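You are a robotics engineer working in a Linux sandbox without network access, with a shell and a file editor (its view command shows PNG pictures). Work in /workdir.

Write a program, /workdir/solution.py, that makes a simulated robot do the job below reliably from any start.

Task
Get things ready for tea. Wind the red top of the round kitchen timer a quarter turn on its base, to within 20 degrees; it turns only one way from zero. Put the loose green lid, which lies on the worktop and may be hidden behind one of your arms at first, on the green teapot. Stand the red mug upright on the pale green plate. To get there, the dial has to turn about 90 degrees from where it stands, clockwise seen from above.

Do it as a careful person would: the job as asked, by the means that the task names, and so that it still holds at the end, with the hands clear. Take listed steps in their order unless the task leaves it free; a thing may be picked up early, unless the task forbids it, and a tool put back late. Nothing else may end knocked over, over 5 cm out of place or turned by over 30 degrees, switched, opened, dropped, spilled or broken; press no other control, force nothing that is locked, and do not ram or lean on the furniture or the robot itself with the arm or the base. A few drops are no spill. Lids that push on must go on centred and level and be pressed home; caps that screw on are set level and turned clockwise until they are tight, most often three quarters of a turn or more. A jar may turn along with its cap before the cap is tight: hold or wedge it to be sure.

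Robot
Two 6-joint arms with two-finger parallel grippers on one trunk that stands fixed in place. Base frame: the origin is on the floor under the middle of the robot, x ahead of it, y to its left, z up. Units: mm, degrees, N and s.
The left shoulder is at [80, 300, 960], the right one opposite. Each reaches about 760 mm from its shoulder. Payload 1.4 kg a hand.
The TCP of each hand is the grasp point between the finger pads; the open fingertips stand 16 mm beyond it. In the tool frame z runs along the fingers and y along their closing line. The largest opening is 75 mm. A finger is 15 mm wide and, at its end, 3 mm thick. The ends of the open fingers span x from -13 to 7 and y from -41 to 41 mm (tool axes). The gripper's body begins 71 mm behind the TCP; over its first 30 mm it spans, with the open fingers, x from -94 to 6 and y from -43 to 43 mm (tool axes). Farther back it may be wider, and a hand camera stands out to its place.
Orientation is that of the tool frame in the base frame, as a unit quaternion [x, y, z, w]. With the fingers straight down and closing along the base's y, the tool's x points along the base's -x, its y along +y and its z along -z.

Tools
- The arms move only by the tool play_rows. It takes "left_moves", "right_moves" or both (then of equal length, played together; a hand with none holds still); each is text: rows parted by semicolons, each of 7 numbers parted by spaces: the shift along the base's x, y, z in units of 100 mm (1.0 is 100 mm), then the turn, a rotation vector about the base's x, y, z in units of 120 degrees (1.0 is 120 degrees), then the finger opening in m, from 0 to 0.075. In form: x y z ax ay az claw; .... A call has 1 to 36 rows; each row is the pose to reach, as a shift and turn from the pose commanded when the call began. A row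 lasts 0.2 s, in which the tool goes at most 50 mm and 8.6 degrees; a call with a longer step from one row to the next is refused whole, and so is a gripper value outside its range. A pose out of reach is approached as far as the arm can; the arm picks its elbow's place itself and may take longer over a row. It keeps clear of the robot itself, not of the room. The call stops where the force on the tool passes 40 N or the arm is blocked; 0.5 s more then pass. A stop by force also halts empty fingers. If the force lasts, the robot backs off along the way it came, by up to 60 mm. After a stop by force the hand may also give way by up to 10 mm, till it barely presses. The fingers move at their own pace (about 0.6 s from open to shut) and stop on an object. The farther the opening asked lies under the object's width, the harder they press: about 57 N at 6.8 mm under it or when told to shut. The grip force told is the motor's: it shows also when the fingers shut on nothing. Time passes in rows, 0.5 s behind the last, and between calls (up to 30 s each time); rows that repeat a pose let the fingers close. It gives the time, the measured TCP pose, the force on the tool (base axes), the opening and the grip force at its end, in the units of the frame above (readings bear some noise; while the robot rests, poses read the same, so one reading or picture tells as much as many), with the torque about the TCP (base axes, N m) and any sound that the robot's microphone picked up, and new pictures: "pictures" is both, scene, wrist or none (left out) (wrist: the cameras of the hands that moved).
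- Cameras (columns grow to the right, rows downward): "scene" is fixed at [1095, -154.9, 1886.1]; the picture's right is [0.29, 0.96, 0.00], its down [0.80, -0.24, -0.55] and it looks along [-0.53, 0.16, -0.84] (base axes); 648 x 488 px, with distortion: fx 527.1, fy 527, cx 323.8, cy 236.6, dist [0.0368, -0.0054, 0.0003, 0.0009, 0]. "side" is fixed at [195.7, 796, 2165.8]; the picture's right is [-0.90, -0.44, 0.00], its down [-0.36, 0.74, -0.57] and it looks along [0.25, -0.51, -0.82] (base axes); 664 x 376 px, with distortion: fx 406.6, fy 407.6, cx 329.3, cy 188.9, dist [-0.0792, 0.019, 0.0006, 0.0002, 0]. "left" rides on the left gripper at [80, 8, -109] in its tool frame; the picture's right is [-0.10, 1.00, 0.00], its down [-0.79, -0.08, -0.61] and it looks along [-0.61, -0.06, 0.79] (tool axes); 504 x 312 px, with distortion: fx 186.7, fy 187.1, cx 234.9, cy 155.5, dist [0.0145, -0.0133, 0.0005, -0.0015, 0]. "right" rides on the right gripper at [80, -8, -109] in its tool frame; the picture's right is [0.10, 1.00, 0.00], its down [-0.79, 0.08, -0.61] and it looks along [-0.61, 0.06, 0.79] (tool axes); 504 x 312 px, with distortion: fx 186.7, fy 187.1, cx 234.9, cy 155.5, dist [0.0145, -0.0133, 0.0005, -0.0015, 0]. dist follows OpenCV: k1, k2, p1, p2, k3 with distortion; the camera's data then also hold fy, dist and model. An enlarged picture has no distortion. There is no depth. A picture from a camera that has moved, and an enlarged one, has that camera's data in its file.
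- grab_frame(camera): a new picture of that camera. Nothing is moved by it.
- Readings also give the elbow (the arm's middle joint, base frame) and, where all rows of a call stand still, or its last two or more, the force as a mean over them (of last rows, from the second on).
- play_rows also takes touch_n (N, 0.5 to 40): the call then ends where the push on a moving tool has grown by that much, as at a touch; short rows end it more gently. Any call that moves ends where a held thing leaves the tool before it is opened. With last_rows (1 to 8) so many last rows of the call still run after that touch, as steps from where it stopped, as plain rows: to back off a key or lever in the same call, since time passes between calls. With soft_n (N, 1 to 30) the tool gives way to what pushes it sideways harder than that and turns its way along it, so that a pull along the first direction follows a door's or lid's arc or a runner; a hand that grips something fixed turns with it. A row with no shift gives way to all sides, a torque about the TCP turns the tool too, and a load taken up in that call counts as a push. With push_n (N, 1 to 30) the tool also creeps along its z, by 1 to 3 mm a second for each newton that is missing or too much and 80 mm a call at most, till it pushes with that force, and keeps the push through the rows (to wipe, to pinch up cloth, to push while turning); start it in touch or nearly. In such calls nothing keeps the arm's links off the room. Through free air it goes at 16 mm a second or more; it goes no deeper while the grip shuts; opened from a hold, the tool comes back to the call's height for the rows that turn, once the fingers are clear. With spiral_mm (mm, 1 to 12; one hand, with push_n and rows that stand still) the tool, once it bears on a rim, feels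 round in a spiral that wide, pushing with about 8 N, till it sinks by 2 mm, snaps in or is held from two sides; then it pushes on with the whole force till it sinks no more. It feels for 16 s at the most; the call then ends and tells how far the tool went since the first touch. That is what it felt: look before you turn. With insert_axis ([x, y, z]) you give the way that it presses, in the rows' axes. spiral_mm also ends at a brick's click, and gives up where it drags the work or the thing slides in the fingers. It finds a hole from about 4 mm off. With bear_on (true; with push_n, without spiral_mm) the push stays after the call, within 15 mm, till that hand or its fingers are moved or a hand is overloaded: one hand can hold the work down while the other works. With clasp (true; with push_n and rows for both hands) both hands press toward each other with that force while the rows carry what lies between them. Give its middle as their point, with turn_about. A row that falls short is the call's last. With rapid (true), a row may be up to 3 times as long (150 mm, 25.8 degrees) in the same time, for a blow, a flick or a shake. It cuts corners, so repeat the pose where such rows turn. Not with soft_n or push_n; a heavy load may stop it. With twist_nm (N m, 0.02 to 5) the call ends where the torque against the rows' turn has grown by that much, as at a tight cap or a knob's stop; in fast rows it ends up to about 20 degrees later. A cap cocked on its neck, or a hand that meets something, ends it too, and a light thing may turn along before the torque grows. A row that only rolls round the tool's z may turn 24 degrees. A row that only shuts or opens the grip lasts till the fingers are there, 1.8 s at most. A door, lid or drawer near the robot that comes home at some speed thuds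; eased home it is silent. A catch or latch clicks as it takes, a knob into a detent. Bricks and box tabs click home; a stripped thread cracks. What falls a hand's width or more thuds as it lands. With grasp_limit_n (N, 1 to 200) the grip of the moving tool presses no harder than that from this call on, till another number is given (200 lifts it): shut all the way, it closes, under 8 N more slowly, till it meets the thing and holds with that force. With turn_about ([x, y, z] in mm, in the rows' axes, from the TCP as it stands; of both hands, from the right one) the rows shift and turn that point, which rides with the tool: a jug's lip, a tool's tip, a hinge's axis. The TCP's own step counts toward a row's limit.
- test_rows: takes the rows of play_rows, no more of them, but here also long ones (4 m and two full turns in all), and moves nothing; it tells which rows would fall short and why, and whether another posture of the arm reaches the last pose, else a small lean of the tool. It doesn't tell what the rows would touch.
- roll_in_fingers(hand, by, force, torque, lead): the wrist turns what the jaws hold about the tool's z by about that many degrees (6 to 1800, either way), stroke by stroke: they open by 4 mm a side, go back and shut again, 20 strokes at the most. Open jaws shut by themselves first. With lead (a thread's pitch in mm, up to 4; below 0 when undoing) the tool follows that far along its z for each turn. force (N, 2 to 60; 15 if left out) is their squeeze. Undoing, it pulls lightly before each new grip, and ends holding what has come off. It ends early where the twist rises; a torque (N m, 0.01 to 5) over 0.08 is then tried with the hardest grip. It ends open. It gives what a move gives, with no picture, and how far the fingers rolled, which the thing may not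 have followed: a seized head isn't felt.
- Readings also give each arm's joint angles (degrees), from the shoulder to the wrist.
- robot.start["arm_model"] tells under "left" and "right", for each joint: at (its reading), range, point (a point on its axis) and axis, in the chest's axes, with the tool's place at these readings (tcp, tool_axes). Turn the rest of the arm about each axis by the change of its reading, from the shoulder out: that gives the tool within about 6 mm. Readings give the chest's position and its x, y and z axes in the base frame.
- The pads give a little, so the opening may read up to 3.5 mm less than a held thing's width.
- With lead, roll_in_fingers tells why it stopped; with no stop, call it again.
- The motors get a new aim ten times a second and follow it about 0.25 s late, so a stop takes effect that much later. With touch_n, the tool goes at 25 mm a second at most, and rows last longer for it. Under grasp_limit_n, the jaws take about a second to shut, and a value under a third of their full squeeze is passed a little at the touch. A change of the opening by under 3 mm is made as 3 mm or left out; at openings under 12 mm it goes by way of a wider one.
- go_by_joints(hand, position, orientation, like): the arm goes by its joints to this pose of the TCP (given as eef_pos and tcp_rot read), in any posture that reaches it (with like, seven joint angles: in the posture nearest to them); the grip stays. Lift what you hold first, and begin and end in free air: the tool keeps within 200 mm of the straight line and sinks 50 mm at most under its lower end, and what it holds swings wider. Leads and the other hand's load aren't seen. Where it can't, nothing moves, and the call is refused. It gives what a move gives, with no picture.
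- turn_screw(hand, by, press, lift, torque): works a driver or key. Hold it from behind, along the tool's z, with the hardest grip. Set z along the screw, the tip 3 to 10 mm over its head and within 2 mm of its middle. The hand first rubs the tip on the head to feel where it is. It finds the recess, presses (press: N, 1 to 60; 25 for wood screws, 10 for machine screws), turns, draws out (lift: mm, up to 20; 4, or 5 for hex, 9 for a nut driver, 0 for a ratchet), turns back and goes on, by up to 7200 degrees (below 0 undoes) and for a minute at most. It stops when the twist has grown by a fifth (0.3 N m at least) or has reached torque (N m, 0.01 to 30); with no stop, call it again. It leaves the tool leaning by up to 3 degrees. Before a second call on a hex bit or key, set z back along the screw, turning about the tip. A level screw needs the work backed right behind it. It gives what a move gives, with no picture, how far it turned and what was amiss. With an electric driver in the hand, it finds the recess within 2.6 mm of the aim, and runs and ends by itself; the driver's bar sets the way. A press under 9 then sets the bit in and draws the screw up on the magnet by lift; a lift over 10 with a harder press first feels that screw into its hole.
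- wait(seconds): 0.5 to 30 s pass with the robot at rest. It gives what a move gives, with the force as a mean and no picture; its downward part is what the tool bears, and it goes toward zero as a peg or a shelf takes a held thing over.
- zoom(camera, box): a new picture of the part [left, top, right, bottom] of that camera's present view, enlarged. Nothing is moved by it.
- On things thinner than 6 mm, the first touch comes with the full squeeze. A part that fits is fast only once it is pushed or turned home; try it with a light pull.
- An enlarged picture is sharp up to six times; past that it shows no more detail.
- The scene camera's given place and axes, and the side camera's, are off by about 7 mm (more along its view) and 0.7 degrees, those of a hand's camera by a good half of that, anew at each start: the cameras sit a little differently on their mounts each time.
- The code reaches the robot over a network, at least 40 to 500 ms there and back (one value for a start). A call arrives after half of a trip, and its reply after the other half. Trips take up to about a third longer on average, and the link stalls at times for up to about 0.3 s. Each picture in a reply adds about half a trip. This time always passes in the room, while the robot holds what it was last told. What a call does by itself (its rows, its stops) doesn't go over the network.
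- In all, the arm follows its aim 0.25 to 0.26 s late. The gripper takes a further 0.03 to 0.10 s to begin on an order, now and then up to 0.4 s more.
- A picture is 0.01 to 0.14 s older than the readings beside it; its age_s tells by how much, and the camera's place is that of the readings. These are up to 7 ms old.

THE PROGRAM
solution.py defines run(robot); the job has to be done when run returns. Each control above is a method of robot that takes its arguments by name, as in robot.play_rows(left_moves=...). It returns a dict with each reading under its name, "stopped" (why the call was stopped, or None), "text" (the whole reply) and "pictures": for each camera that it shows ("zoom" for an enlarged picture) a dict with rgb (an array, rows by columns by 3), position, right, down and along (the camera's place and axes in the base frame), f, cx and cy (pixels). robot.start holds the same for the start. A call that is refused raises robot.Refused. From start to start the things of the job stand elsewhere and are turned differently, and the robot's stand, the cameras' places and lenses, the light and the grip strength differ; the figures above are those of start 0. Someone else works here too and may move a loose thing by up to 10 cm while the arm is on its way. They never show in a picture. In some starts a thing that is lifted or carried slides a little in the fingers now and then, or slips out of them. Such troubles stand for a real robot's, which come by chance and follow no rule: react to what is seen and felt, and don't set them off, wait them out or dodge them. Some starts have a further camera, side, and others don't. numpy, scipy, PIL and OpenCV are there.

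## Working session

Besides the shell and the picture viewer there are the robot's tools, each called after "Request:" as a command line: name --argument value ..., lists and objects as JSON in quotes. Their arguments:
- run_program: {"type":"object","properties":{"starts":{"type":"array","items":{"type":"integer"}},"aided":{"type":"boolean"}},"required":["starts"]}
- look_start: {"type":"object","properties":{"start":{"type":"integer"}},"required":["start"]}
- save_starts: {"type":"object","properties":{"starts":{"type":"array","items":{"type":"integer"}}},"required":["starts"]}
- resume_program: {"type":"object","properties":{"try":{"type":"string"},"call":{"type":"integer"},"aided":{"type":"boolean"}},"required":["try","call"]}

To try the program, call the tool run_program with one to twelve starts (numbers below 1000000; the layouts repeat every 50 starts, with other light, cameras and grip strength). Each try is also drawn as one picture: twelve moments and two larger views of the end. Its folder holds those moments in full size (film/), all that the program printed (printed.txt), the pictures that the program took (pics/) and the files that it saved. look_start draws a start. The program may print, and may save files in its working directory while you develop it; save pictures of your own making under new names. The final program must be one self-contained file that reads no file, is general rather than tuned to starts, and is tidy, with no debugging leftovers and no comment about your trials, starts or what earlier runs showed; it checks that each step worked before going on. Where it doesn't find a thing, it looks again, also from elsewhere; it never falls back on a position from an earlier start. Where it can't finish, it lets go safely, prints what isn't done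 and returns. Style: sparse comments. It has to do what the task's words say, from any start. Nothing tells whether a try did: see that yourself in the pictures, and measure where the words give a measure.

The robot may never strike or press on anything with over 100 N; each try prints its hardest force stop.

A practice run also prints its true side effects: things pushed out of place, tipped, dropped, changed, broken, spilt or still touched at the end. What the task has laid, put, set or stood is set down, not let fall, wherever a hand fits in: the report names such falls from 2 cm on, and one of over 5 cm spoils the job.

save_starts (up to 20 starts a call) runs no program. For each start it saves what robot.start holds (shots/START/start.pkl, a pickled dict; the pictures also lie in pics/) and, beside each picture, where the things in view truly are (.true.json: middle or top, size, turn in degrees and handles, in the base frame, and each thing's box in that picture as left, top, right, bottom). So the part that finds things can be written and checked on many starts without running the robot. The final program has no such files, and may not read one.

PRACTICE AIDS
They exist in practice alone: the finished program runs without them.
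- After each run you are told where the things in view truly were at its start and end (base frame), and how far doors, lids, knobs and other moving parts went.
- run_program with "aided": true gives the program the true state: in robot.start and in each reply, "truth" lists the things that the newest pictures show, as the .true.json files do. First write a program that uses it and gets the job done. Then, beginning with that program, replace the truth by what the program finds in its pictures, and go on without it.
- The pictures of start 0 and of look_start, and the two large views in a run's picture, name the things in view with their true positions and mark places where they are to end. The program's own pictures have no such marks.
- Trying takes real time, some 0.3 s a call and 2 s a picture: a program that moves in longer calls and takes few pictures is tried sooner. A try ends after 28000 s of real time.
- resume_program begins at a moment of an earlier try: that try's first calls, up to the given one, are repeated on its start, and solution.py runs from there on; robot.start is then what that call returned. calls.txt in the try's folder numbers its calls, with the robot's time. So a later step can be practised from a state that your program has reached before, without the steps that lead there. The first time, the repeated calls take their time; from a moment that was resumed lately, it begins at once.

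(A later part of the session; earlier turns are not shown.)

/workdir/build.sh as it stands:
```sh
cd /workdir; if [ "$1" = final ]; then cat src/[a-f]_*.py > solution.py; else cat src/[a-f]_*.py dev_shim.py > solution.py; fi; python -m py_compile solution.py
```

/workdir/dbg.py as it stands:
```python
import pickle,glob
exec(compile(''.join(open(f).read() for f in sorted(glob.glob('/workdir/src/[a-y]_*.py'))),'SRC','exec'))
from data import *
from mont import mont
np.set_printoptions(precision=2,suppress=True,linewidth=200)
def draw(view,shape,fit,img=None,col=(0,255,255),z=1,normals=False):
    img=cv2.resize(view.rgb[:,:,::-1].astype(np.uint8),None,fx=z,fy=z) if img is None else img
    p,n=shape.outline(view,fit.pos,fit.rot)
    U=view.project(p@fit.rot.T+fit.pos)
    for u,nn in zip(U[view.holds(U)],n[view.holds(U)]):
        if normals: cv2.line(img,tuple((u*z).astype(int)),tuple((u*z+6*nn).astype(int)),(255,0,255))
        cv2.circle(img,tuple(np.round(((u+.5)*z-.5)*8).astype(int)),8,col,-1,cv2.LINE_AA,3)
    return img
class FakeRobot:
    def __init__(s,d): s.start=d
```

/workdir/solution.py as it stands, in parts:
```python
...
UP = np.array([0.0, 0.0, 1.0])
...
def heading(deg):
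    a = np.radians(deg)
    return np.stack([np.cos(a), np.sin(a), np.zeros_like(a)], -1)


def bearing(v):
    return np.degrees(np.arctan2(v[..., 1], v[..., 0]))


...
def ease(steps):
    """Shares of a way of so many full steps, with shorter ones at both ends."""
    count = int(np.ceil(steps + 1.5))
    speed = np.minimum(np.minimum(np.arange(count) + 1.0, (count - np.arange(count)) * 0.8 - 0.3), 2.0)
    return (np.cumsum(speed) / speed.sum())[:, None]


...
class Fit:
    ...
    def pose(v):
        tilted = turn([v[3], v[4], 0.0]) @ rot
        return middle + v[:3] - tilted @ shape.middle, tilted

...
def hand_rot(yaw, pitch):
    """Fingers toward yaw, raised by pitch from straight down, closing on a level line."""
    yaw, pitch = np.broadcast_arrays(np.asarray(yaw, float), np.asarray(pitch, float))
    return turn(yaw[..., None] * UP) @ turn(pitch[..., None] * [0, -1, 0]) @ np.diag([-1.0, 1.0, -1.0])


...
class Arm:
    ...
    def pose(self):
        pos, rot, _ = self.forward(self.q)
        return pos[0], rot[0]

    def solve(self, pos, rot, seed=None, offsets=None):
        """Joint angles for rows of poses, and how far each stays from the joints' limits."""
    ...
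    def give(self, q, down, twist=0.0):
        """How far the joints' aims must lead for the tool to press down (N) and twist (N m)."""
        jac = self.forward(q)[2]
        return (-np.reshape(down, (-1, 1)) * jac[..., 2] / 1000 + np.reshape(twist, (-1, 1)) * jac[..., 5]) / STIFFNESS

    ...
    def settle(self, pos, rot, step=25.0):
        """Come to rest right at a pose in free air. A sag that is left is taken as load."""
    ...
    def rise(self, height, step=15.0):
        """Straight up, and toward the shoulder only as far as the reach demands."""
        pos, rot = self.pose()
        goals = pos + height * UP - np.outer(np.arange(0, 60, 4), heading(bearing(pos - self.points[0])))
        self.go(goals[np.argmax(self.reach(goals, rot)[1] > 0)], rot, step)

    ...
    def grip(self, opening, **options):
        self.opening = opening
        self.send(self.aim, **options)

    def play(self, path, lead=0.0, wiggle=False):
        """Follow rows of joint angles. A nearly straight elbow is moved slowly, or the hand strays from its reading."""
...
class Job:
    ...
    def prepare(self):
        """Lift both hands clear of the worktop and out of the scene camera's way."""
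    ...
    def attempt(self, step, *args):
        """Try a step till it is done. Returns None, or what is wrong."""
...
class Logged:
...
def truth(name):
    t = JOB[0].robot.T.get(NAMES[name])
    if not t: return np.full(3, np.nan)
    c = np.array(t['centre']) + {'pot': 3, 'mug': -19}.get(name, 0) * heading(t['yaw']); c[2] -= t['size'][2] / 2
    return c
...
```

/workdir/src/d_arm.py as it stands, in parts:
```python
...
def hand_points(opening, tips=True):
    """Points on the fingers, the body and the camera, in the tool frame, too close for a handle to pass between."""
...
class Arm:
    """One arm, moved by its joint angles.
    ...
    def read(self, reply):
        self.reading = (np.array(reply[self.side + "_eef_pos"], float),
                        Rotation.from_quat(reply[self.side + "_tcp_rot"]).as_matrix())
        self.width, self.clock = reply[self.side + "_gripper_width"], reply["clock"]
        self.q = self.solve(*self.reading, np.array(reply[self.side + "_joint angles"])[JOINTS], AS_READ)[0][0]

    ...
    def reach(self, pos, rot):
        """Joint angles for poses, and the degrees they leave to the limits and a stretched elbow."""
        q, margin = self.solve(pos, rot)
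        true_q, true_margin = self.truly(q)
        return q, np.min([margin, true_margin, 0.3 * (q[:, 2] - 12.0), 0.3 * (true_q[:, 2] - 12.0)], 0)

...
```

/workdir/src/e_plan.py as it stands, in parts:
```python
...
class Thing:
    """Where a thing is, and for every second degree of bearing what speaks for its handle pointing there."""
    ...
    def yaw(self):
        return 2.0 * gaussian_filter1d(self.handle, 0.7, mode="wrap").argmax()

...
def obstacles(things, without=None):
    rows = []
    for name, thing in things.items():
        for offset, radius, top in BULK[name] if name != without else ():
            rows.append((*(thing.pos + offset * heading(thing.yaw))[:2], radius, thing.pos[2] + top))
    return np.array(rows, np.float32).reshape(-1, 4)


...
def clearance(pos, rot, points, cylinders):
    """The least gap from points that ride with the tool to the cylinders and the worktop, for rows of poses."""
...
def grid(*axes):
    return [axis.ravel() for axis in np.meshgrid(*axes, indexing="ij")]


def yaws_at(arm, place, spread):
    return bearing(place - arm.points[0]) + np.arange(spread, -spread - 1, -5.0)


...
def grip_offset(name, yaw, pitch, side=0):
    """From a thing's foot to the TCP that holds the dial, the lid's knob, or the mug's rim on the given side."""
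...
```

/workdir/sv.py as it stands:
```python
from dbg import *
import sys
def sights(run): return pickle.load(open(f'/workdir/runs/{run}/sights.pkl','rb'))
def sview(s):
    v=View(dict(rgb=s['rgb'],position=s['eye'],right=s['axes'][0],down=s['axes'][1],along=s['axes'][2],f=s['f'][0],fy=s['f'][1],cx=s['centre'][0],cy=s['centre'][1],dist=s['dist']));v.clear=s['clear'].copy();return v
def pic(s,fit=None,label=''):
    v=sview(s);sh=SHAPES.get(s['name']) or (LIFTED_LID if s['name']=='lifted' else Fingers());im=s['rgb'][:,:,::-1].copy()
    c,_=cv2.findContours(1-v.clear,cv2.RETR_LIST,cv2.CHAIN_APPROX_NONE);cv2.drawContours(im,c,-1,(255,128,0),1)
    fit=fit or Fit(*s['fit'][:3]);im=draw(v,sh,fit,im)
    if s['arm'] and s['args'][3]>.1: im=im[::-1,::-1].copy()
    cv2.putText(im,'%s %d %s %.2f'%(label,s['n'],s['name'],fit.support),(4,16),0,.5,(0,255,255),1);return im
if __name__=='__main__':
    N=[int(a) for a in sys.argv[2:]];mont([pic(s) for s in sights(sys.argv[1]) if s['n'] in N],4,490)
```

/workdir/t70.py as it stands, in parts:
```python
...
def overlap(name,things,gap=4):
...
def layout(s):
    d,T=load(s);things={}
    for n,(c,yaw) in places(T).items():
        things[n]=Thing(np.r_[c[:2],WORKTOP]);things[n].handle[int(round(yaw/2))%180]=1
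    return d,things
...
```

```bash
cd /workdir && awk '$1<=12 || $1>=84 && $1<=135' runs/043_start170/trace.txt | grep -v 'lid far\|confirm scene lid' | cut -c1-170 | head -90
```

```text
  1   2.1   play l 7 by [-30.    0.  110.4] err [-1.6 -0.3  0.1] q [ 0.  3. 96. 66. 90. -0.] F [ 0.1 -1.  -1.5]  
  3   3.6   see fingers far off [11.3 -0.   1.2] tilt [-0.  0.] sup 1.00 score 0.98 
  3   3.6 mount left [ 7.5 -0.  -8.6]
  4   6.3   play r 7 by [-30.   -0.  112.6] err [ 0.1 -0.1  0. ] q [ 0.  4. 95. 66. 90. -0.] F [ 0.5 -0.5 -2.2]  
  6   7.8   see fingers far off [-1.8  1.7 -0.7] tilt [-0.  0.] sup 1.00 score 0.93 
  6   7.8 mount right [-1.6 -1.8  1.1]
  8   7.8   see pot far off [-4.9  1.3 -1.5] tilt [-0. -0.] sup 0.66 score 0.67 
  8   7.8 confirm scene pot [ 601.7 -189.   900. ] (array([nan, nan, nan]), np.float64(270.0), np.float64(0.18)) | true [nan nan nan] yaw None tilt None
  9   7.8   see pot wrist off [-12.   10.3 -50.4] tilt [1.  7.7] sup 0.58 score 0.55 
  9   7.8 confirm right pot [ 595.8 -185.7  900. ] (array([nan, nan, nan]), np.float64(268.0), np.float64(1.09)) | true [nan nan nan] yaw None tilt None
 10   7.8   see mug far off [-13.1  10.5  14.3] tilt [ 0. -0.] sup 0.63 score 0.90 
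 10   7.8 confirm scene mug [660. 175. 900.] (array([nan, nan, nan]), np.float64(42.0), np.float64(0.42)) | true [nan nan nan] yaw None tilt None
 11   7.8   see mug wrist off [-27.7  -2.5  -8.7] tilt [ 0.3 -0.1] sup 0.90 score 0.95 
 11   7.8 confirm left mug [658.2 174.3 900. ] (array([nan, nan, nan]), np.float64(42.0), np.float64(0.23)) | true [nan nan nan] yaw None tilt None
 12   7.8   see plate far off [-11.9   3.7   9.3] tilt [-0. -0.] sup 0.99 score 1.00 
 12   7.8 confirm scene plate [635.6 404.4 900. ] (array([nan, nan, nan]), np.float64(0.0), np.float64(0.0)) | true [nan nan nan] yaw None tilt None
 84 124.2 RECOVER Outdated the lid keeps moving
 84 124.2 plan_take ['right', 58.0, 54.3, 0.0, 31.0]
 85 127.2   grip 31.0 -> 31.0 0.2
 86 130.9   play r 12 by [-18.8  -0.9 -17.6] err [ 0.4  0.4 -0.8] q [-21.  50.  45.  68.  35. -63.] F [ 6.7 -3.8  1.7]  
 88 130.9   see lid wrist off [ 0.4 -0.5  0.9] tilt [-0.2  0.2] sup 0.86 score 0.92 
 88 130.9   learn r [-0.  -0.1 -0.7 -4.2  0.4 -0.9  3.5 -8.9  2.4] 
 89 135.6   play r 6 by [ 58.5  80.3 -10.2] err [-0.6 -0.6 -1.4] q [-11.  59.  32.  60.  40. -48.] F [ 7.7 -3.   2.4]  
 90 135.6   see lid wrist off [ 1.8 -0.9  3.3] tilt [-0.3  1.4] sup 0.68 score 0.76 
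 90 135.6   learn r [-0.   0.3 -0.9 -4.4 -0.3 -1.4  1.5 -8.  -1.6] 
 91 141.9   play r 2 by [3.3 0.1 4.6] err [ 0.8 -1.4 -0.7] q [-11.  64.  22.  65.  40. -47.] F [ 2.9 -1.4  1. ] W 
 92 141.9   see lid wrist off [10.9 -1.9  5. ] tilt [ 3.8 -2.5] sup 0.68 score 0.72 
 94 143.9   see lid wrist off [0.8 0.9 0.4] tilt [0.4 0.6] sup 0.68 score 0.73 
 94 143.9   learn r [-0.   0.3 -0.9 -4.4 -0.3 -1.4  1.5 -8.  -1.6] MOVED [12.  -1.3  0. ]
 95 143.9 RECOVER Outdated the lid keeps moving
 96 147.8   play r 5 by [-20.    0.4  40. ] err [ 0.4 -0.9  8.1] q [-11.  54.  30.  65.  40. -48.] F [-9.6  3.2 -3.7]  
 96 147.8 plan_take ['right', 58.0, 49.2, 0.0, 31.0]
 97 155.4   play r 12 by [-34.8 -75.  -35.3] err [ 2.   1.3 -0.2] q [-20.  45.  53.  57.  38. -53.] F [-4.9  2.4 -1.3]  
 99 155.4   see lid wrist off [-16.4   2.5  -1.4] tilt [ 0.6 -0.4] sup 0.84 score 0.93 
101 158.1   see lid wrist off [-0.1 -0.2 -0.1] tilt [ 0.5 -0.4] sup 0.86 score 0.94 
101 158.1   learn r [-0.   0.3 -0.9 -4.4 -0.3 -1.4  1.5 -8.  -1.6] MOVED [-16.7   2.1  -0. ]
102 158.1 RECOVER Outdated the lid keeps moving
103 163.5   play r 15 by [-152.7   83.   128. ] err [ 0.6 -0.8 -3. ] q [ 1. 18. 55. 84. 91.  2.] F [-1.1 -0.4 -1.9]  
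103 163.5 FORGET right [-0.   0.3 -0.9 -4.4 -0.3 -1.4  1.5 -8.  -1.6]
104 163.5   see lid wrist off [-2.5 -1.1 -3.5] tilt [ 0.2 -0.2] sup 0.77 score 0.86 
104 163.5   learn r [-0.   0.5 -0.8 -4.8 -0.2 -1.4  2.8 -6.3  1. ] 
104 163.5 RECOVER Trouble no hand can take the lid to its place
105 168.2   play r 8 by [-138.3   -3.4   27.1] err [ 0.8  0.1 -0.1] q [  0. -40. 114.  51.  90.   0.] F [-0.9  0.3 -0.8]  
107 172.7   play r 8 by [134.6   2.3 -27. ] err [-0.5  0.8 -0. ] q [ 1. 17. 56. 84. 91.  2.] F [ 2.7 -0.2  2. ]  
107 172.7 FORGET right [-0.   0.5 -0.8 -4.8 -0.2 -1.4  2.8 -6.3  1. ]
108 172.7   see lid wrist off [ 0.1 -2.2 -0.5] tilt [ 0.  -0.1] sup 0.82 score 0.85 
108 172.7   learn r [-0.   0.5 -0.8 -4.8 -0.2 -1.4  2.8 -4.1  1.5] 
108 172.7 RECOVER Trouble no hand can take the lid to its place
109 177.4   play r 8 by [-134.9   -3.2   27.2] err [-1.2 -0.8  2.1] q [ -0. -40. 113.  52.  90.   0.] F [-0.4 -0.3  2. ]  
111 181.8   play r 8 by [136.5   1.  -29.7] err [ 0.   0.8 -0.3] q [ 0. 17. 57. 83. 91.  2.] F [-2.9  0.9 -3.5]  
111 181.8 FORGET right [-0.   0.5 -0.8 -4.8 -0.2 -1.4  2.8 -4.1  1.5]
112 181.8   see lid wrist off [0.1 0.  0.2] tilt [ 0.1 -0.2] sup 0.84 score 0.85 
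112 181.8   learn r [-0.   0.5 -0.8 -4.7 -0.2 -1.4  2.8 -4.   1.6] 
112 181.8 plan_take ['left', 45.0, -26.9, -1.0, 44.0]
113 186.7   grip 44.0 -> 44.0 0.1
114 190.1   play r 8 by [-135.3   -1.    27.9] err [-0.8  0.4  1. ] q [ -0. -40. 114.  51.  90.  -0.] F [ 0.7 -1.8  0.3]  
116 194.3   play l 11 by [ 260.9 -113.5  -70.6] err [-1.2  2.6 -1.2] q [  9.  25.  68.  44.  77. -14.] F [-6.6  0.6 -4. ]  
121 194.3   see mug wrist off [-4.5 -3.7  0.6] tilt [0.  0.1] sup 0.95 score 0.94 
121 194.3   learn l [ 0.1  0.2  0.2 -0.6  1.4  1.3 17.3 -4.2  0.4] 
122 202.2   play l 5 by [ 68.3 -42.5 -22.3] err [-0.5  0.8  0.6] q [ 13.  48.  35.  53.  79. -11.] F [2.4 0.  1.6]  
123 202.2   see mug wrist off [-0.1  0.4  0.7] tilt [0.2 0.2] sup 0.82 score 0.78 
123 202.2   learn l [ 0.1  0.3  0.1 -0.6  1.4  1.3 17.4 -4.3 -0.3] 
124 208.3   play l 6 by [  0.5  -0.6 -41.9] err [-0.7  0.2 -2.1] q [ 13.  44.  52.  40.  79. -11.] F [-1.2 -0.1 -0.4] W 
125 211.6   play l 2 by [ 0.7 -0.2  2.1] err [-0.1  0.1 -1.3] q [ 13.  44.  52.  40.  79. -11.] F [ 0.7  0.1 -1.6] W 
126 211.6   see mug wrist off [ 2.2  0.1 -1.7] tilt [-0.5  0.9] sup 0.70 score 0.81 
127 214.1   grip 0.0 -> 8.2 39.9
127 214.1 plan_slide [0.0, 0.0, 0.0]
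128 216.7   play l 5 by [-0.  0. 30.] err [-1.4 -0.8 -2. ] q [ 13.  47.  41.  49.  79. -11.] F [ 0.3 -0.1 -1.7]  3.0
129 216.7   see mug wrist off [-1.1 -3.7 -1.6] tilt [-1.6  1.4] sup 0.68 score 0.87 
129 216.7   hold [60.3 29.7 55.9] tilt 2.9 to seat [  24.4 -235.1   17. ] | true [nan nan nan] None
129 216.7 plan_put [10.4]
130 221.7   play l 17 by [ -7.7 230.5   9.5] err [-0.2 -3.6  3.5] q [-7. 36. 56. 42. 90. -2.] F [-7.4 -0.9 -5.7]  3.0
132 221.7   see mug wrist off [-0.9  2.  -0.5] tilt [-1.1  1.9] sup 0.68 score 0.86 
132 221.7   hold [61.1 31.9 55.9] tilt 2.3 to seat [-0.3 -2.4 30.6] | true [nan nan nan] None
133 221.7   see plate wrist off [ 0.3 -1.5  0.7] tilt [-0.1  0.8] sup 1.00 score 0.98 
133 221.7   learn l [ 0.1  0.2  0.2 -0.7  1.4  1.3 16.7 -2.9 -1.4] 
133 221.7   look: to seat [-1. -1. 30.] | true [nan nan nan] None sup 1.00
134 226.8   play l 3 by [-1.2 -1.6 -8.9] err [ 0.6 -2.1  0. ] q [-7. 34. 63. 36. 91. -2.] F [-0.9  0.3 -3.5] W 3.0
135 226.8   see mug wrist off [0.6 0.5 1.8] tilt [ 2.4 -3.8] sup 0.86 score 0.77 
135 226.8   hold [59.3 32.3 55.2] tilt 4.4 to seat [ 1.5 -2.6 23.4] | true [nan nan nan] None
```

```bash
cd /workdir && awk '$1>=66 && $1<=84' runs/043_start170/trace.txt | grep -v 'lid far\|confirm scene lid' | cut -c1-170 | head -40; python sv.py 043_start170 9 81 83 88 90 92 94 104
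```

```text
 71 107.0   see lid wrist off [ 2.6 -0.9  6.2] tilt [0.6 0.1] sup 0.40 score 0.51 
 71 107.0 confirm right lid [ 725. -255.  900.] None | true [nan nan nan] yaw None tilt None
 72 107.0   see lid wrist off [ 26.7  -4.4 -32.1] tilt [0.9 4.8] sup 0.99 score 0.96 
 72 107.0 confirm right lid [ 590. -375.  900.] (array([nan, nan, nan]), np.float64(0.0), np.float64(0.0)) | true [nan nan nan] yaw None tilt None
 72 107.0 plan_take ['right', 44.0, 1.7, 0.0, 44.0]
 73 113.8   grip 44.0 -> 44.0 0.0
 74 116.5   play r 7 by [108.8 -88.8 -79.8] err [ 0.1  0.3 -0.6] q [-13.  18.  80.  39.  80. -11.] F [ 3.9 -1.7  1.7]  
 76 116.5   see lid wrist off [-11.1  18.3 -24.8] tilt [2.3 4.3] sup 0.93 score 0.98 
 78 119.0   see lid wrist off [-0.2 -0.1  0.1] tilt [2.3 4. ] sup 0.91 score 0.98 
 78 119.0   learn r [-0.  -0.1 -0.6 -4.   0.4 -1.   4.  -9.5  3.3] 
 79 121.5   play r 5 by [ 60.8   9.6 -46.1] err [-2.5  0.8 -2.5] q [-10.  34.  66.  40.  82.  -8.] F [-11.1   1.6  -4.1]  
 80 121.5   see lid wrist off [-23.4  39.8  21.1] tilt [-2.   1.6] sup 0.16 score 0.22 
 81 121.5   see lid wrist off [-4.9 77.1  1.1] tilt [-1.7  1.2] sup 0.95 score 0.89 WIDE
 83 124.2   see lid wrist off [0.4 0.8 0.9] tilt [-0.6  0.3] sup 0.92 score 0.93 
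 83 124.2   learn r [-0.  -0.1 -0.6 -4.   0.4 -1.   4.  -9.5  3.3] MOVED [-4.4 78.2  0. ]
 84 124.2 RECOVER Outdated the lid keeps moving
 84 124.2 plan_take ['right', 58.0, 54.3, 0.0, 31.0]
```

View /workdir/m0.png

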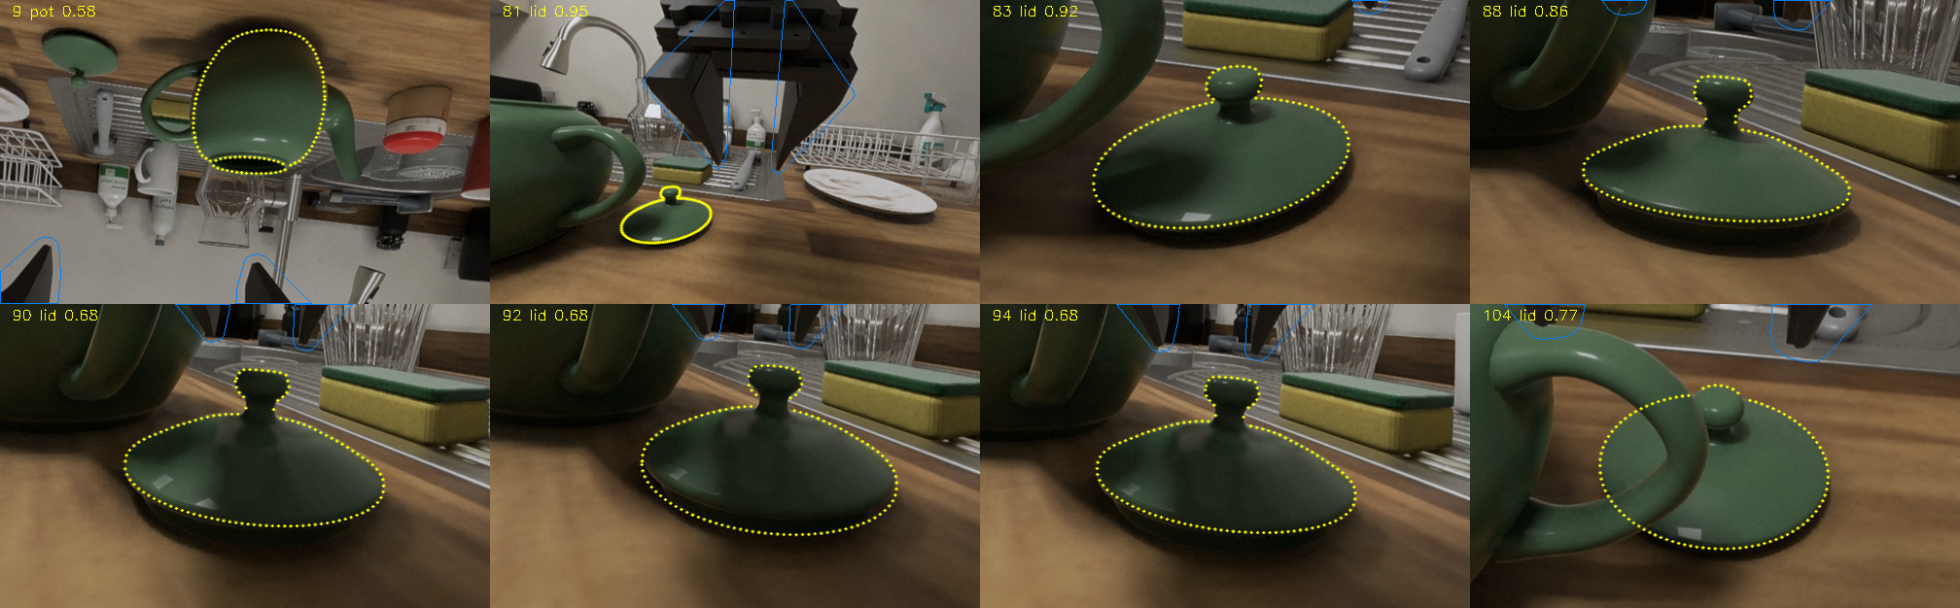

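```bash
cd /workdir && cat > drag_shim.py <<'EOF'
def run(robot):
    r = Logged(robot); job = Job(r); job.prepare(); arm = job.arms[1]
    for radius, height, press, side, pitch in ((20, 21, 5.0, -1, 44), (20, 21, 3.0, 1, 44), (28, 18, 5.0, -1, 50), (28, 18, 3.0, 1, 50)):
        thing = job.things["lid"]; yaw = bearing(thing.pos - arm.points[0]); out = heading(yaw + 90 * side); rot = hand_rot(yaw, pitch)
        arm.grip(44.0)
        pos = thing.pos + radius * out + (height + 4) * UP - rot @ [7.0, 0, 16.0]
        job.attempt(job.home_in, arm, "lid", pos + 25 * UP, rot, 10.0)
        arm.grip(0.0); arm.settle(pos, rot, 10.0)
        share = np.r_[np.zeros(6), ease(10)[:, 0], np.ones(5)]
        push = np.r_[np.linspace(0, 1, 7)[1:], np.ones(len(share) - 10), np.linspace(1, 0, 5)[1:]]
        path, margin = arm.solve(pos - 4 * UP + np.outer(share, 50 * out), rot, arm.q)
        before = truth("lid"); arm.play(path, arm.give(path, press * push)); moved = arm.pose()[0] - pos
        arm.rise(35.0); arm.grip(44.0); r.grab_frame(camera="scene")
        print(radius, press, side, "hand", moved, "lid", truth("lid") - before)
        job.attempt(job.look, arm, "lid")
    pickle.dump(SIGHTS, open('sights.pkl', 'wb'))
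EOF
sh build.sh; cat drag_shim.py >> solution.py
```

```text
(no output)
```

Request:
run_program --starts '[4,9]' --aided true

```text
start 4: the program ran to its end; ended at 136 s after 89 calls; force stops 0; side effects: none; picture: runs/044_start4/film.png
truly, at the start (base frame, mm): dial middle [665.0, 88.0, 948.0], turned to 0.0 degrees (shut 0.0, open 355.0); teapot lid middle [627.0, -407.0, 920.0], turned 168.0 degrees; teapot middle [589.0, -156.0, 959.0], turned -130.0 degrees; mug middle [517.0, 203.0, 947.0], turned 14.0 degrees; side plate middle [566.0, 460.0, 910.0], turned -41.0 degrees; kitchen timer middle [665.0, 88.0, 917.0], turned 131.0 degrees; sponge middle [825.0, -203.0, 914.0]
truly, at the end (base frame, mm): dial middle [665.0, 88.0, 948.0], turned to 0.0 degrees (shut 0.0, open 355.0); teapot lid middle [623.0, -402.0, 920.0], turned 165.0 degrees; teapot middle [589.0, -156.0, 959.0], turned -130.0 degrees; mug middle [517.0, 203.0, 947.0], turned 14.0 degrees; side plate middle [566.0, 460.0, 910.0], turned -41.0 degrees; sponge middle [825.0, -203.0, 914.0]; greasy plate middle [795.0, -570.0, 910.0], turned -90.0 degrees; dish brush middle [910.0, -318.0, 917.0], turned -2.0 degrees; cut glass carafe middle [944.0, -73.0, 994.0], turned -82.0 degrees; kitchen timer middle [665.0, 88.0, 917.0], turned 131.0 degrees; stained mug middle [1025.0, -218.0, 945.0], turned -140.0 degrees
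truly, parts that move: dial turns from 0 (shut) to 355 (open) degrees: 0 at the start, 0 to 0 on the way, 0 at the end
20 5.0 -1 hand [-12.7 -46.4 -16.4] lid [ -5. -10.   0.]
recover the lid keeps moving
20 3.0 1 hand [  7.6  49.  -11.5] lid [ 1. 15.  0.]
recover the lid keeps moving
28 5.0 -1 hand [-10.7 -45.9 -10.1] lid [0. 0. 0.]
28 3.0 1 hand [  4.8  48.1 -13.2] lid [0. 0. 0.]

start 9: the program ran to its end; ended at 217 s after 100 calls; force stops 0; side effects: none; picture: runs/044_start9/film.png
truly, at the start (base frame, mm): dial middle [509.0, 15.0, 948.0], turned to 0.0 degrees (shut 0.0, open 355.0); teapot lid middle [651.0, -421.0, 920.0], turned -79.0 degrees; teapot middle [571.0, -217.0, 959.0], turned -152.0 degrees; mug middle [600.0, 204.0, 947.0], turned 113.0 degrees; side plate middle [595.0, 427.0, 910.0], turned -122.0 degrees; kitchen timer middle [509.0, 15.0, 917.0], turned 173.0 degrees
truly, at the end (base frame, mm): dial middle [509.0, 15.0, 948.0], turned to 0.0 degrees (shut 0.0, open 355.0); teapot lid middle [649.0, -418.0, 920.0], turned -84.0 degrees; teapot middle [571.0, -217.0, 959.0], turned -152.0 degrees; mug middle [600.0, 204.0, 947.0], turned 113.0 degrees; side plate middle [595.0, 427.0, 910.0], turned -122.0 degrees; sponge middle [825.0, -245.0, 914.0]; dish brush middle [910.0, -360.0, 917.0], turned -2.0 degrees; greasy plate middle [795.0, -620.0, 910.0], turned -90.0 degrees; cut glass carafe middle [944.0, -115.0, 994.0], turned -82.0 degrees; stained mug middle [1025.0, -260.0, 945.0], turned -140.0 degrees; kitchen timer middle [509.0, 15.0, 917.0], turned 173.0 degrees
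truly, parts that move: dial turns from 0 (shut) to 355 (open) degrees: 0 at the start, 0 to 0 on the way, 0 at the end
20 5.0 -1 hand [-13.6 -45.5 -16.7] lid [ -5. -15.   0.]
recover the lid keeps moving
20 3.0 1 hand [ 11.1  46.1 -12.1] lid [ 3. 18.  0.]
recover the lid keeps moving
28 5.0 -1 hand [-14.6 -44.1 -15.5] lid [0. 0. 0.]
28 3.0 1 hand [  8.3  46.  -12.5] lid [0. 0. 0.]
```

```bash
cd /workdir && cat > t76.py <<'EOF'
from t70 import *
d,_=layout(20);arm=Arm(FakeRobot(d),'right')
def best(th,kind):
    thing=th['lid'];pitch,yaw=grid(np.arange(12.,67,3),yaws_at(arm,thing.pos,75));rot=hand_rot(yaw,pitch);out=(-99,)
    for side in (0,) if kind in (44,31) else (1,-1):
        if side: 
            lat,h={'hook':(37.5-12.5,30),'top':(39,40)}[kind]
            pos=thing.pos+h*UP+lat*heading(yaw+90*side)+(3 if kind=='hook' else 0)*heading(yaw)-rot@[7,0,16.];op=75
        else: pos,op=thing.pos+grip_offset('lid',yaw,pitch),kind
        ok=np.minimum(arm.reach(pos,rot)[1],arm.reach(pos+25*UP,rot)[1])>4
        g=np.where(ok,clearance(pos,rot,hand_points(op),obstacles(th,'lid')),-99);k=g.argmax();out=max(out,(g[k],pitch[k],yaw[k],side))
    return out
def one(i):
    rng=np.random.default_rng(i)
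    while True:
        th={'pot':Thing(np.array([rng.uniform(570,650),rng.uniform(-200,-120),900]))};th['pot'].handle[rng.integers(180)]=1
        th['lid']=Thing(th['pot'].pos+rng.uniform(104,165)*heading(rng.uniform(-125,-50)))
        if not overlap('lid',th,6) and th['lid'].pos[0]<715: break
    a=best(th,44)
    if a[0]>8: return i,th,a
    return i,th,a,best(th,31),best(th,'hook'),best(th,'top')
if __name__=='__main__':
    with Pool(2) as p: R=p.map(one,range(400))
    pickle.dump([(r[0],r[1]['pot'].pos,r[1]['pot'].yaw,r[1]['lid'].pos) for r in R if len(r)>3],open('t76.pkl','wb'))
    H=[r for r in R if len(r)>3];print(len(H),'of',len(R));G=np.array([[x[0] for x in r[2:]] for r in H])
    for t in (-5,0,4,8): print('gap <',t,(G<t).sum(0))
    for r in sorted(H,key=lambda r:r[3][0])[:30]:
        th=r[1];print(r[0],(th['lid'].pos-th['pot'].pos)[:2].round(),th['lid'].pos[0].round(),th['pot'].yaw,*['| %5.1f p%2d y%3d s%2d'%x for x in r[2:]])
EOF
time OMP_NUM_THREADS=1 OPENBLAS_NUM_THREADS=1 python t76.py
```

```text
48 of 400
gap < -5 [20 13  8  2]
gap < 0 [29 20 13  7]
gap < 4 [36 31 18 10]
gap < 8 [48 38 23 12]
183 [  42. -100.] 688.0 90.0 | -10.6 p48 y 16 s 0 | -10.6 p48 y 11 s 0 |  -7.6 p48 y  1 s-1 |  -3.0 p66 y 66 s 1
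159 [ 77. -94.] 712.0 100.0 | -10.0 p51 y 14 s 0 | -10.6 p54 y  9 s 0 |  -9.6 p51 y  9 s-1 |  -6.9 p54 y -5 s-1
93 [  33. -126.] 682.0 96.0 | -10.3 p63 y 51 s 0 | -10.2 p63 y 31 s 0 |   2.7 p60 y 56 s 1 |   9.7 p63 y 61 s 1
177 [  61. -122.] 670.0 110.0 |  -8.4 p57 y 50 s 0 | -10.1 p63 y 25 s 0 |  -2.5 p63 y 60 s 1 |   5.1 p63 y 60 s 1
65 [ 69. -96.] 643.0 108.0 |  -8.3 p39 y 19 s 0 | -10.0 p36 y  9 s 0 |  -6.2 p36 y-10 s-1 |  -2.6 p42 y-25 s-1
367 [  87. -107.] 687.0 128.0 |  -6.5 p63 y 51 s 0 |  -9.4 p51 y 26 s 0 |  -5.9 p63 y 61 s 1 |   1.9 p66 y 46 s-1
64 [  61. -108.] 706.0 88.0 |  -8.2 p51 y  8 s 0 |  -8.7 p60 y 43 s 0 |  -7.7 p63 y 38 s-1 |  -5.3 p51 y -6 s-1
68 [  88. -112.] 697.0 108.0 |  -8.6 p54 y -4 s 0 |  -8.1 p63 y 50 s 0 |  -5.6 p54 y-24 s-1 |   2.5 p66 y 40 s-1
213 [ -12. -128.] 610.0 80.0 |  -4.2 p60 y 67 s 0 |  -7.6 p60 y 67 s 0 |  15.1 p51 y 47 s 1 |   1.2 p57 y 32 s 1
396 [  70. -105.] 683.0 286.0 |  -6.6 p48 y 21 s 0 |  -7.2 p45 y 11 s 0 |  -6.6 p66 y 61 s 1 |  -2.9 p66 y 41 s-1
130 [  43. -128.] 650.0 110.0 |  -8.7 p63 y 57 s 0 |  -6.2 p63 y 57 s 0 |  10.9 p57 y 57 s 1 |  -0.4 p66 y 17 s-1
393 [ 67. -89.] 668.0 274.0 |  -6.2 p54 y 23 s 0 |  -5.4 p42 y 23 s 0 |  -5.2 p45 y 18 s-1 |  -1.2 p42 y  3 s-1
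184 [  63. -134.] 634.0 118.0 |  -5.9 p63 y 61 s 0 |  -5.4 p63 y 21 s 0 |  15.3 p57 y 66 s 1 |  12.0 p60 y 26 s-1
338 [  70. -122.] 700.0 294.0 |  -7.8 p51 y-10 s 0 |  -4.9 p63 y 49 s 0 |  -1.7 p63 y 54 s 1 |   9.8 p63 y 34 s-1
300 [  44. -111.] 667.0 266.0 |  -6.9 p63 y 58 s 0 |  -4.8 p63 y 58 s 0 |  -3.5 p63 y 58 s 1 |   8.8 p63 y 48 s-1
299 [  32. -144.] 659.0 98.0 | -10.1 p63 y 38 s 0 |  -4.3 p60 y 43 s 0 |  13.4 p57 y 58 s 1 |  15.9 p60 y 53 s 1
207 [  61. -125.] 653.0 286.0 |  -5.7 p45 y-23 s 0 |  -2.9 p60 y 56 s 0 |   2.8 p60 y 61 s 1 |  14.6 p60 y 66 s 1
319 [ -16. -120.] 571.0 66.0 |  -7.0 p21 y-19 s 0 |  -2.6 p60 y 70 s 0 |  18.0 p51 y 80 s 1 |  19.4 p57 y 60 s 1
102 [  34. -117.] 617.0 86.0 |  -7.5 p33 y -6 s 0 |  -2.3 p60 y 68 s 0 |   0.3 p63 y 73 s 1 |  13.4 p60 y 73 s 1
223 [  37. -117.] 678.0 262.0 |  -5.7 p63 y 51 s 0 |  -0.8 p60 y 51 s 0 |  -0.0 p63 y 46 s-1 |  10.3 p63 y 41 s-1
145 [  60. -100.] 678.0 78.0 |  -4.5 p45 y 21 s 0 |   0.1 p60 y 51 s 0 |  -1.7 p60 y 41 s-1 |   5.3 p63 y 41 s-1
345 [  32. -144.] 681.0 286.0 |  -4.8 p63 y 46 s 0 |   0.2 p60 y 16 s 0 |  17.8 p54 y 46 s 1 |  17.9 p60 y 16 s-1
335 [  75. -103.] 671.0 268.0 |  -4.0 p48 y 23 s 0 |   0.3 p60 y 53 s 0 |   0.9 p48 y 28 s-1 |   9.4 p45 y 13 s-1
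105 [ -12. -134.] 609.0 252.0 |  -5.5 p63 y 49 s 0 |   0.4 p60 y 54 s 0 |  22.7 p54 y 74 s 1 |  22.7 p57 y 49 s 1
108 [ -37. -120.] 602.0 56.0 |  -4.8 p63 y 68 s 0 |   1.1 p60 y 58 s 0 |  16.7 p54 y 73 s 1 |  22.8 p57 y 48 s 1
133 [  24. -137.] 672.0 84.0 |  -4.8 p63 y 55 s 0 |   1.3 p60 y 50 s 0 |   3.0 p60 y 45 s-1 |  15.1 p60 y 40 s-1
351 [  20. -136.] 642.0 266.0 |  -4.7 p60 y 60 s 0 |   1.6 p60 y 60 s 0 |  11.7 p57 y 60 s 1 |  24.0 p57 y 60 s 1
377 [  82. -105.] 697.0 80.0 |   2.1 p57 y 41 s 0 |   2.1 p57 y 41 s 0 |   9.5 p57 y 31 s-1 |  17.4 p60 y 31 s-1
372 [ 61. -91.] 690.0 68.0 |   2.2 p57 y 43 s 0 |   2.2 p57 y 43 s 0 |  10.5 p54 y 33 s-1 |  16.1 p57 y 33 s-1
383 [ -24. -149.] 549.0 76.0 |   6.2 p57 y 76 s 0 |   2.9 p57 y 76 s 0 |  25.2 p51 y 56 s 1 |  17.9 p60 y 36 s 1
real	0m32.252s
user	0m59.306s
sys	0m1.077s
```

```bash
cd /workdir && python - <<'EOF'
s=open('t76.py').read()
s=s.replace("'top':(39,40)}","'top':(39,40),'dome':(37.5+19,21.5)}").replace("best(th,'top')","best(th,'top'),best(th,'dome')")
open('t76.py','w').write(s)
EOF
time OMP_NUM_THREADS=1 OPENBLAS_NUM_THREADS=1 python t76.py | cut -c1-36,58-200 | head -26
```

```text
48 of 400
gap < -5 [20 13  8  2  1]
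gap < 0 [29 20 13  7  5]
gap < 4 [36 31 18 10  6]
gap < 8 [48 38 23 12  7]
183 [  42. -100.] 688.0 90.0 | -10.6 p48 y 11 s 0 |  -7.6 p48 y  1 s-1 |  -3.0 p66 y 66 s 1 |  -2.4 p60 y 66 s 1
159 [ 77. -94.] 712.0 100.0 | -10.0 p54 y  9 s 0 |  -9.6 p51 y  9 s-1 |  -6.9 p54 y -5 s-1 |  -5.4 p51 y-30 s-1
93 [  33. -126.] 682.0 96.0 | -10.3 p63 y 31 s 0 |   2.7 p60 y 56 s 1 |   9.7 p63 y 61 s 1 |   8.7 p54 y 26 s-1
177 [  61. -122.] 670.0 110.0 |  -8.1 p63 y 25 s 0 |  -2.5 p63 y 60 s 1 |   5.1 p63 y 60 s 1 |  12.6 p54 y 30 s-1
65 [ 69. -96.] 643.0 108.0 |  -8.3 p36 y  9 s 0 |  -6.2 p36 y-10 s-1 |  -2.6 p42 y-25 s-1 |  -0.6 p60 y 49 s-1
367 [  87. -107.] 687.0 128.0 |  -6.4 p51 y 26 s 0 |  -5.9 p63 y 61 s 1 |   1.9 p66 y 46 s-1 |  13.2 p54 y 26 s-1
64 [  61. -108.] 706.0 88.0 |  -8.2 p60 y 43 s 0 |  -7.7 p63 y 38 s-1 |  -5.3 p51 y -6 s-1 |  -2.2 p60 y 28 s-1
68 [  88. -112.] 697.0 108.0 |  -8.6 p63 y 50 s 0 |  -5.6 p54 y-24 s-1 |   2.5 p66 y 40 s-1 |   6.8 p57 y 30 s-1
213 [ -12. -128.] 610.0 80.0 |  -4.2 p60 y 67 s 0 |  15.1 p51 y 47 s 1 |   1.2 p57 y 32 s 1 |  11.3 p54 y 47 s-1
396 [  70. -105.] 683.0 286.0 |  -6.2 p45 y 11 s 0 |  -6.6 p66 y 61 s 1 |  -2.9 p66 y 41 s-1 |   3.9 p57 y 31 s-1
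130 [  43. -128.] 650.0 110.0 |  -8.2 p63 y 57 s 0 |  10.9 p57 y 57 s 1 |  -0.4 p66 y 17 s-1 |  14.0 p54 y 27 s-1
393 [ 67. -89.] 668.0 274.0 |  -6.2 p42 y 23 s 0 |  -5.2 p45 y 18 s-1 |  -1.2 p42 y  3 s-1 |  -4.1 p48 y 23 s-1
184 [  63. -134.] 634.0 118.0 |  -5.4 p63 y 21 s 0 |  15.3 p57 y 66 s 1 |  12.0 p60 y 26 s-1 |  21.9 p48 y 36 s-1
338 [  70. -122.] 700.0 294.0 |  -7.9 p63 y 49 s 0 |  -1.7 p63 y 54 s 1 |   9.8 p63 y 34 s-1 |  15.4 p51 y 14 s-1
300 [  44. -111.] 667.0 266.0 |  -6.8 p63 y 58 s 0 |  -3.5 p63 y 58 s 1 |   8.8 p63 y 48 s-1 |   9.5 p54 y 33 s-1
299 [  32. -144.] 659.0 98.0 | -10.1 p60 y 43 s 0 |  13.4 p57 y 58 s 1 |  15.9 p60 y 53 s 1 |  21.9 p48 y 23 s-1
207 [  61. -125.] 653.0 286.0 |  -5.9 p60 y 56 s 0 |   2.8 p60 y 61 s 1 |  14.6 p60 y 66 s 1 |  20.4 p51 y 31 s-1
319 [ -16. -120.] 571.0 66.0 |  -7.0 p60 y 70 s 0 |  18.0 p51 y 80 s 1 |  19.4 p57 y 60 s 1 |  21.9 p48 y 60 s-1
102 [  34. -117.] 617.0 86.0 |  -7.5 p60 y 68 s 0 |   0.3 p63 y 73 s 1 |  13.4 p60 y 73 s 1 |  14.2 p54 y 48 s-1
223 [  37. -117.] 678.0 262.0 |  -5.8 p60 y 51 s 0 |  -0.0 p63 y 46 s-1 |  10.3 p63 y 41 s-1 |  10.6 p54 y 26 s-1
145 [  60. -100.] 678.0 78.0 |  -4.5 p60 y 51 s 0 |  -1.7 p60 y 41 s-1 |   5.3 p63 y 41 s-1 |  12.6 p54 y 26 s-1
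real	0m38.400s
user	1m10.430s
sys	0m1.231s
```

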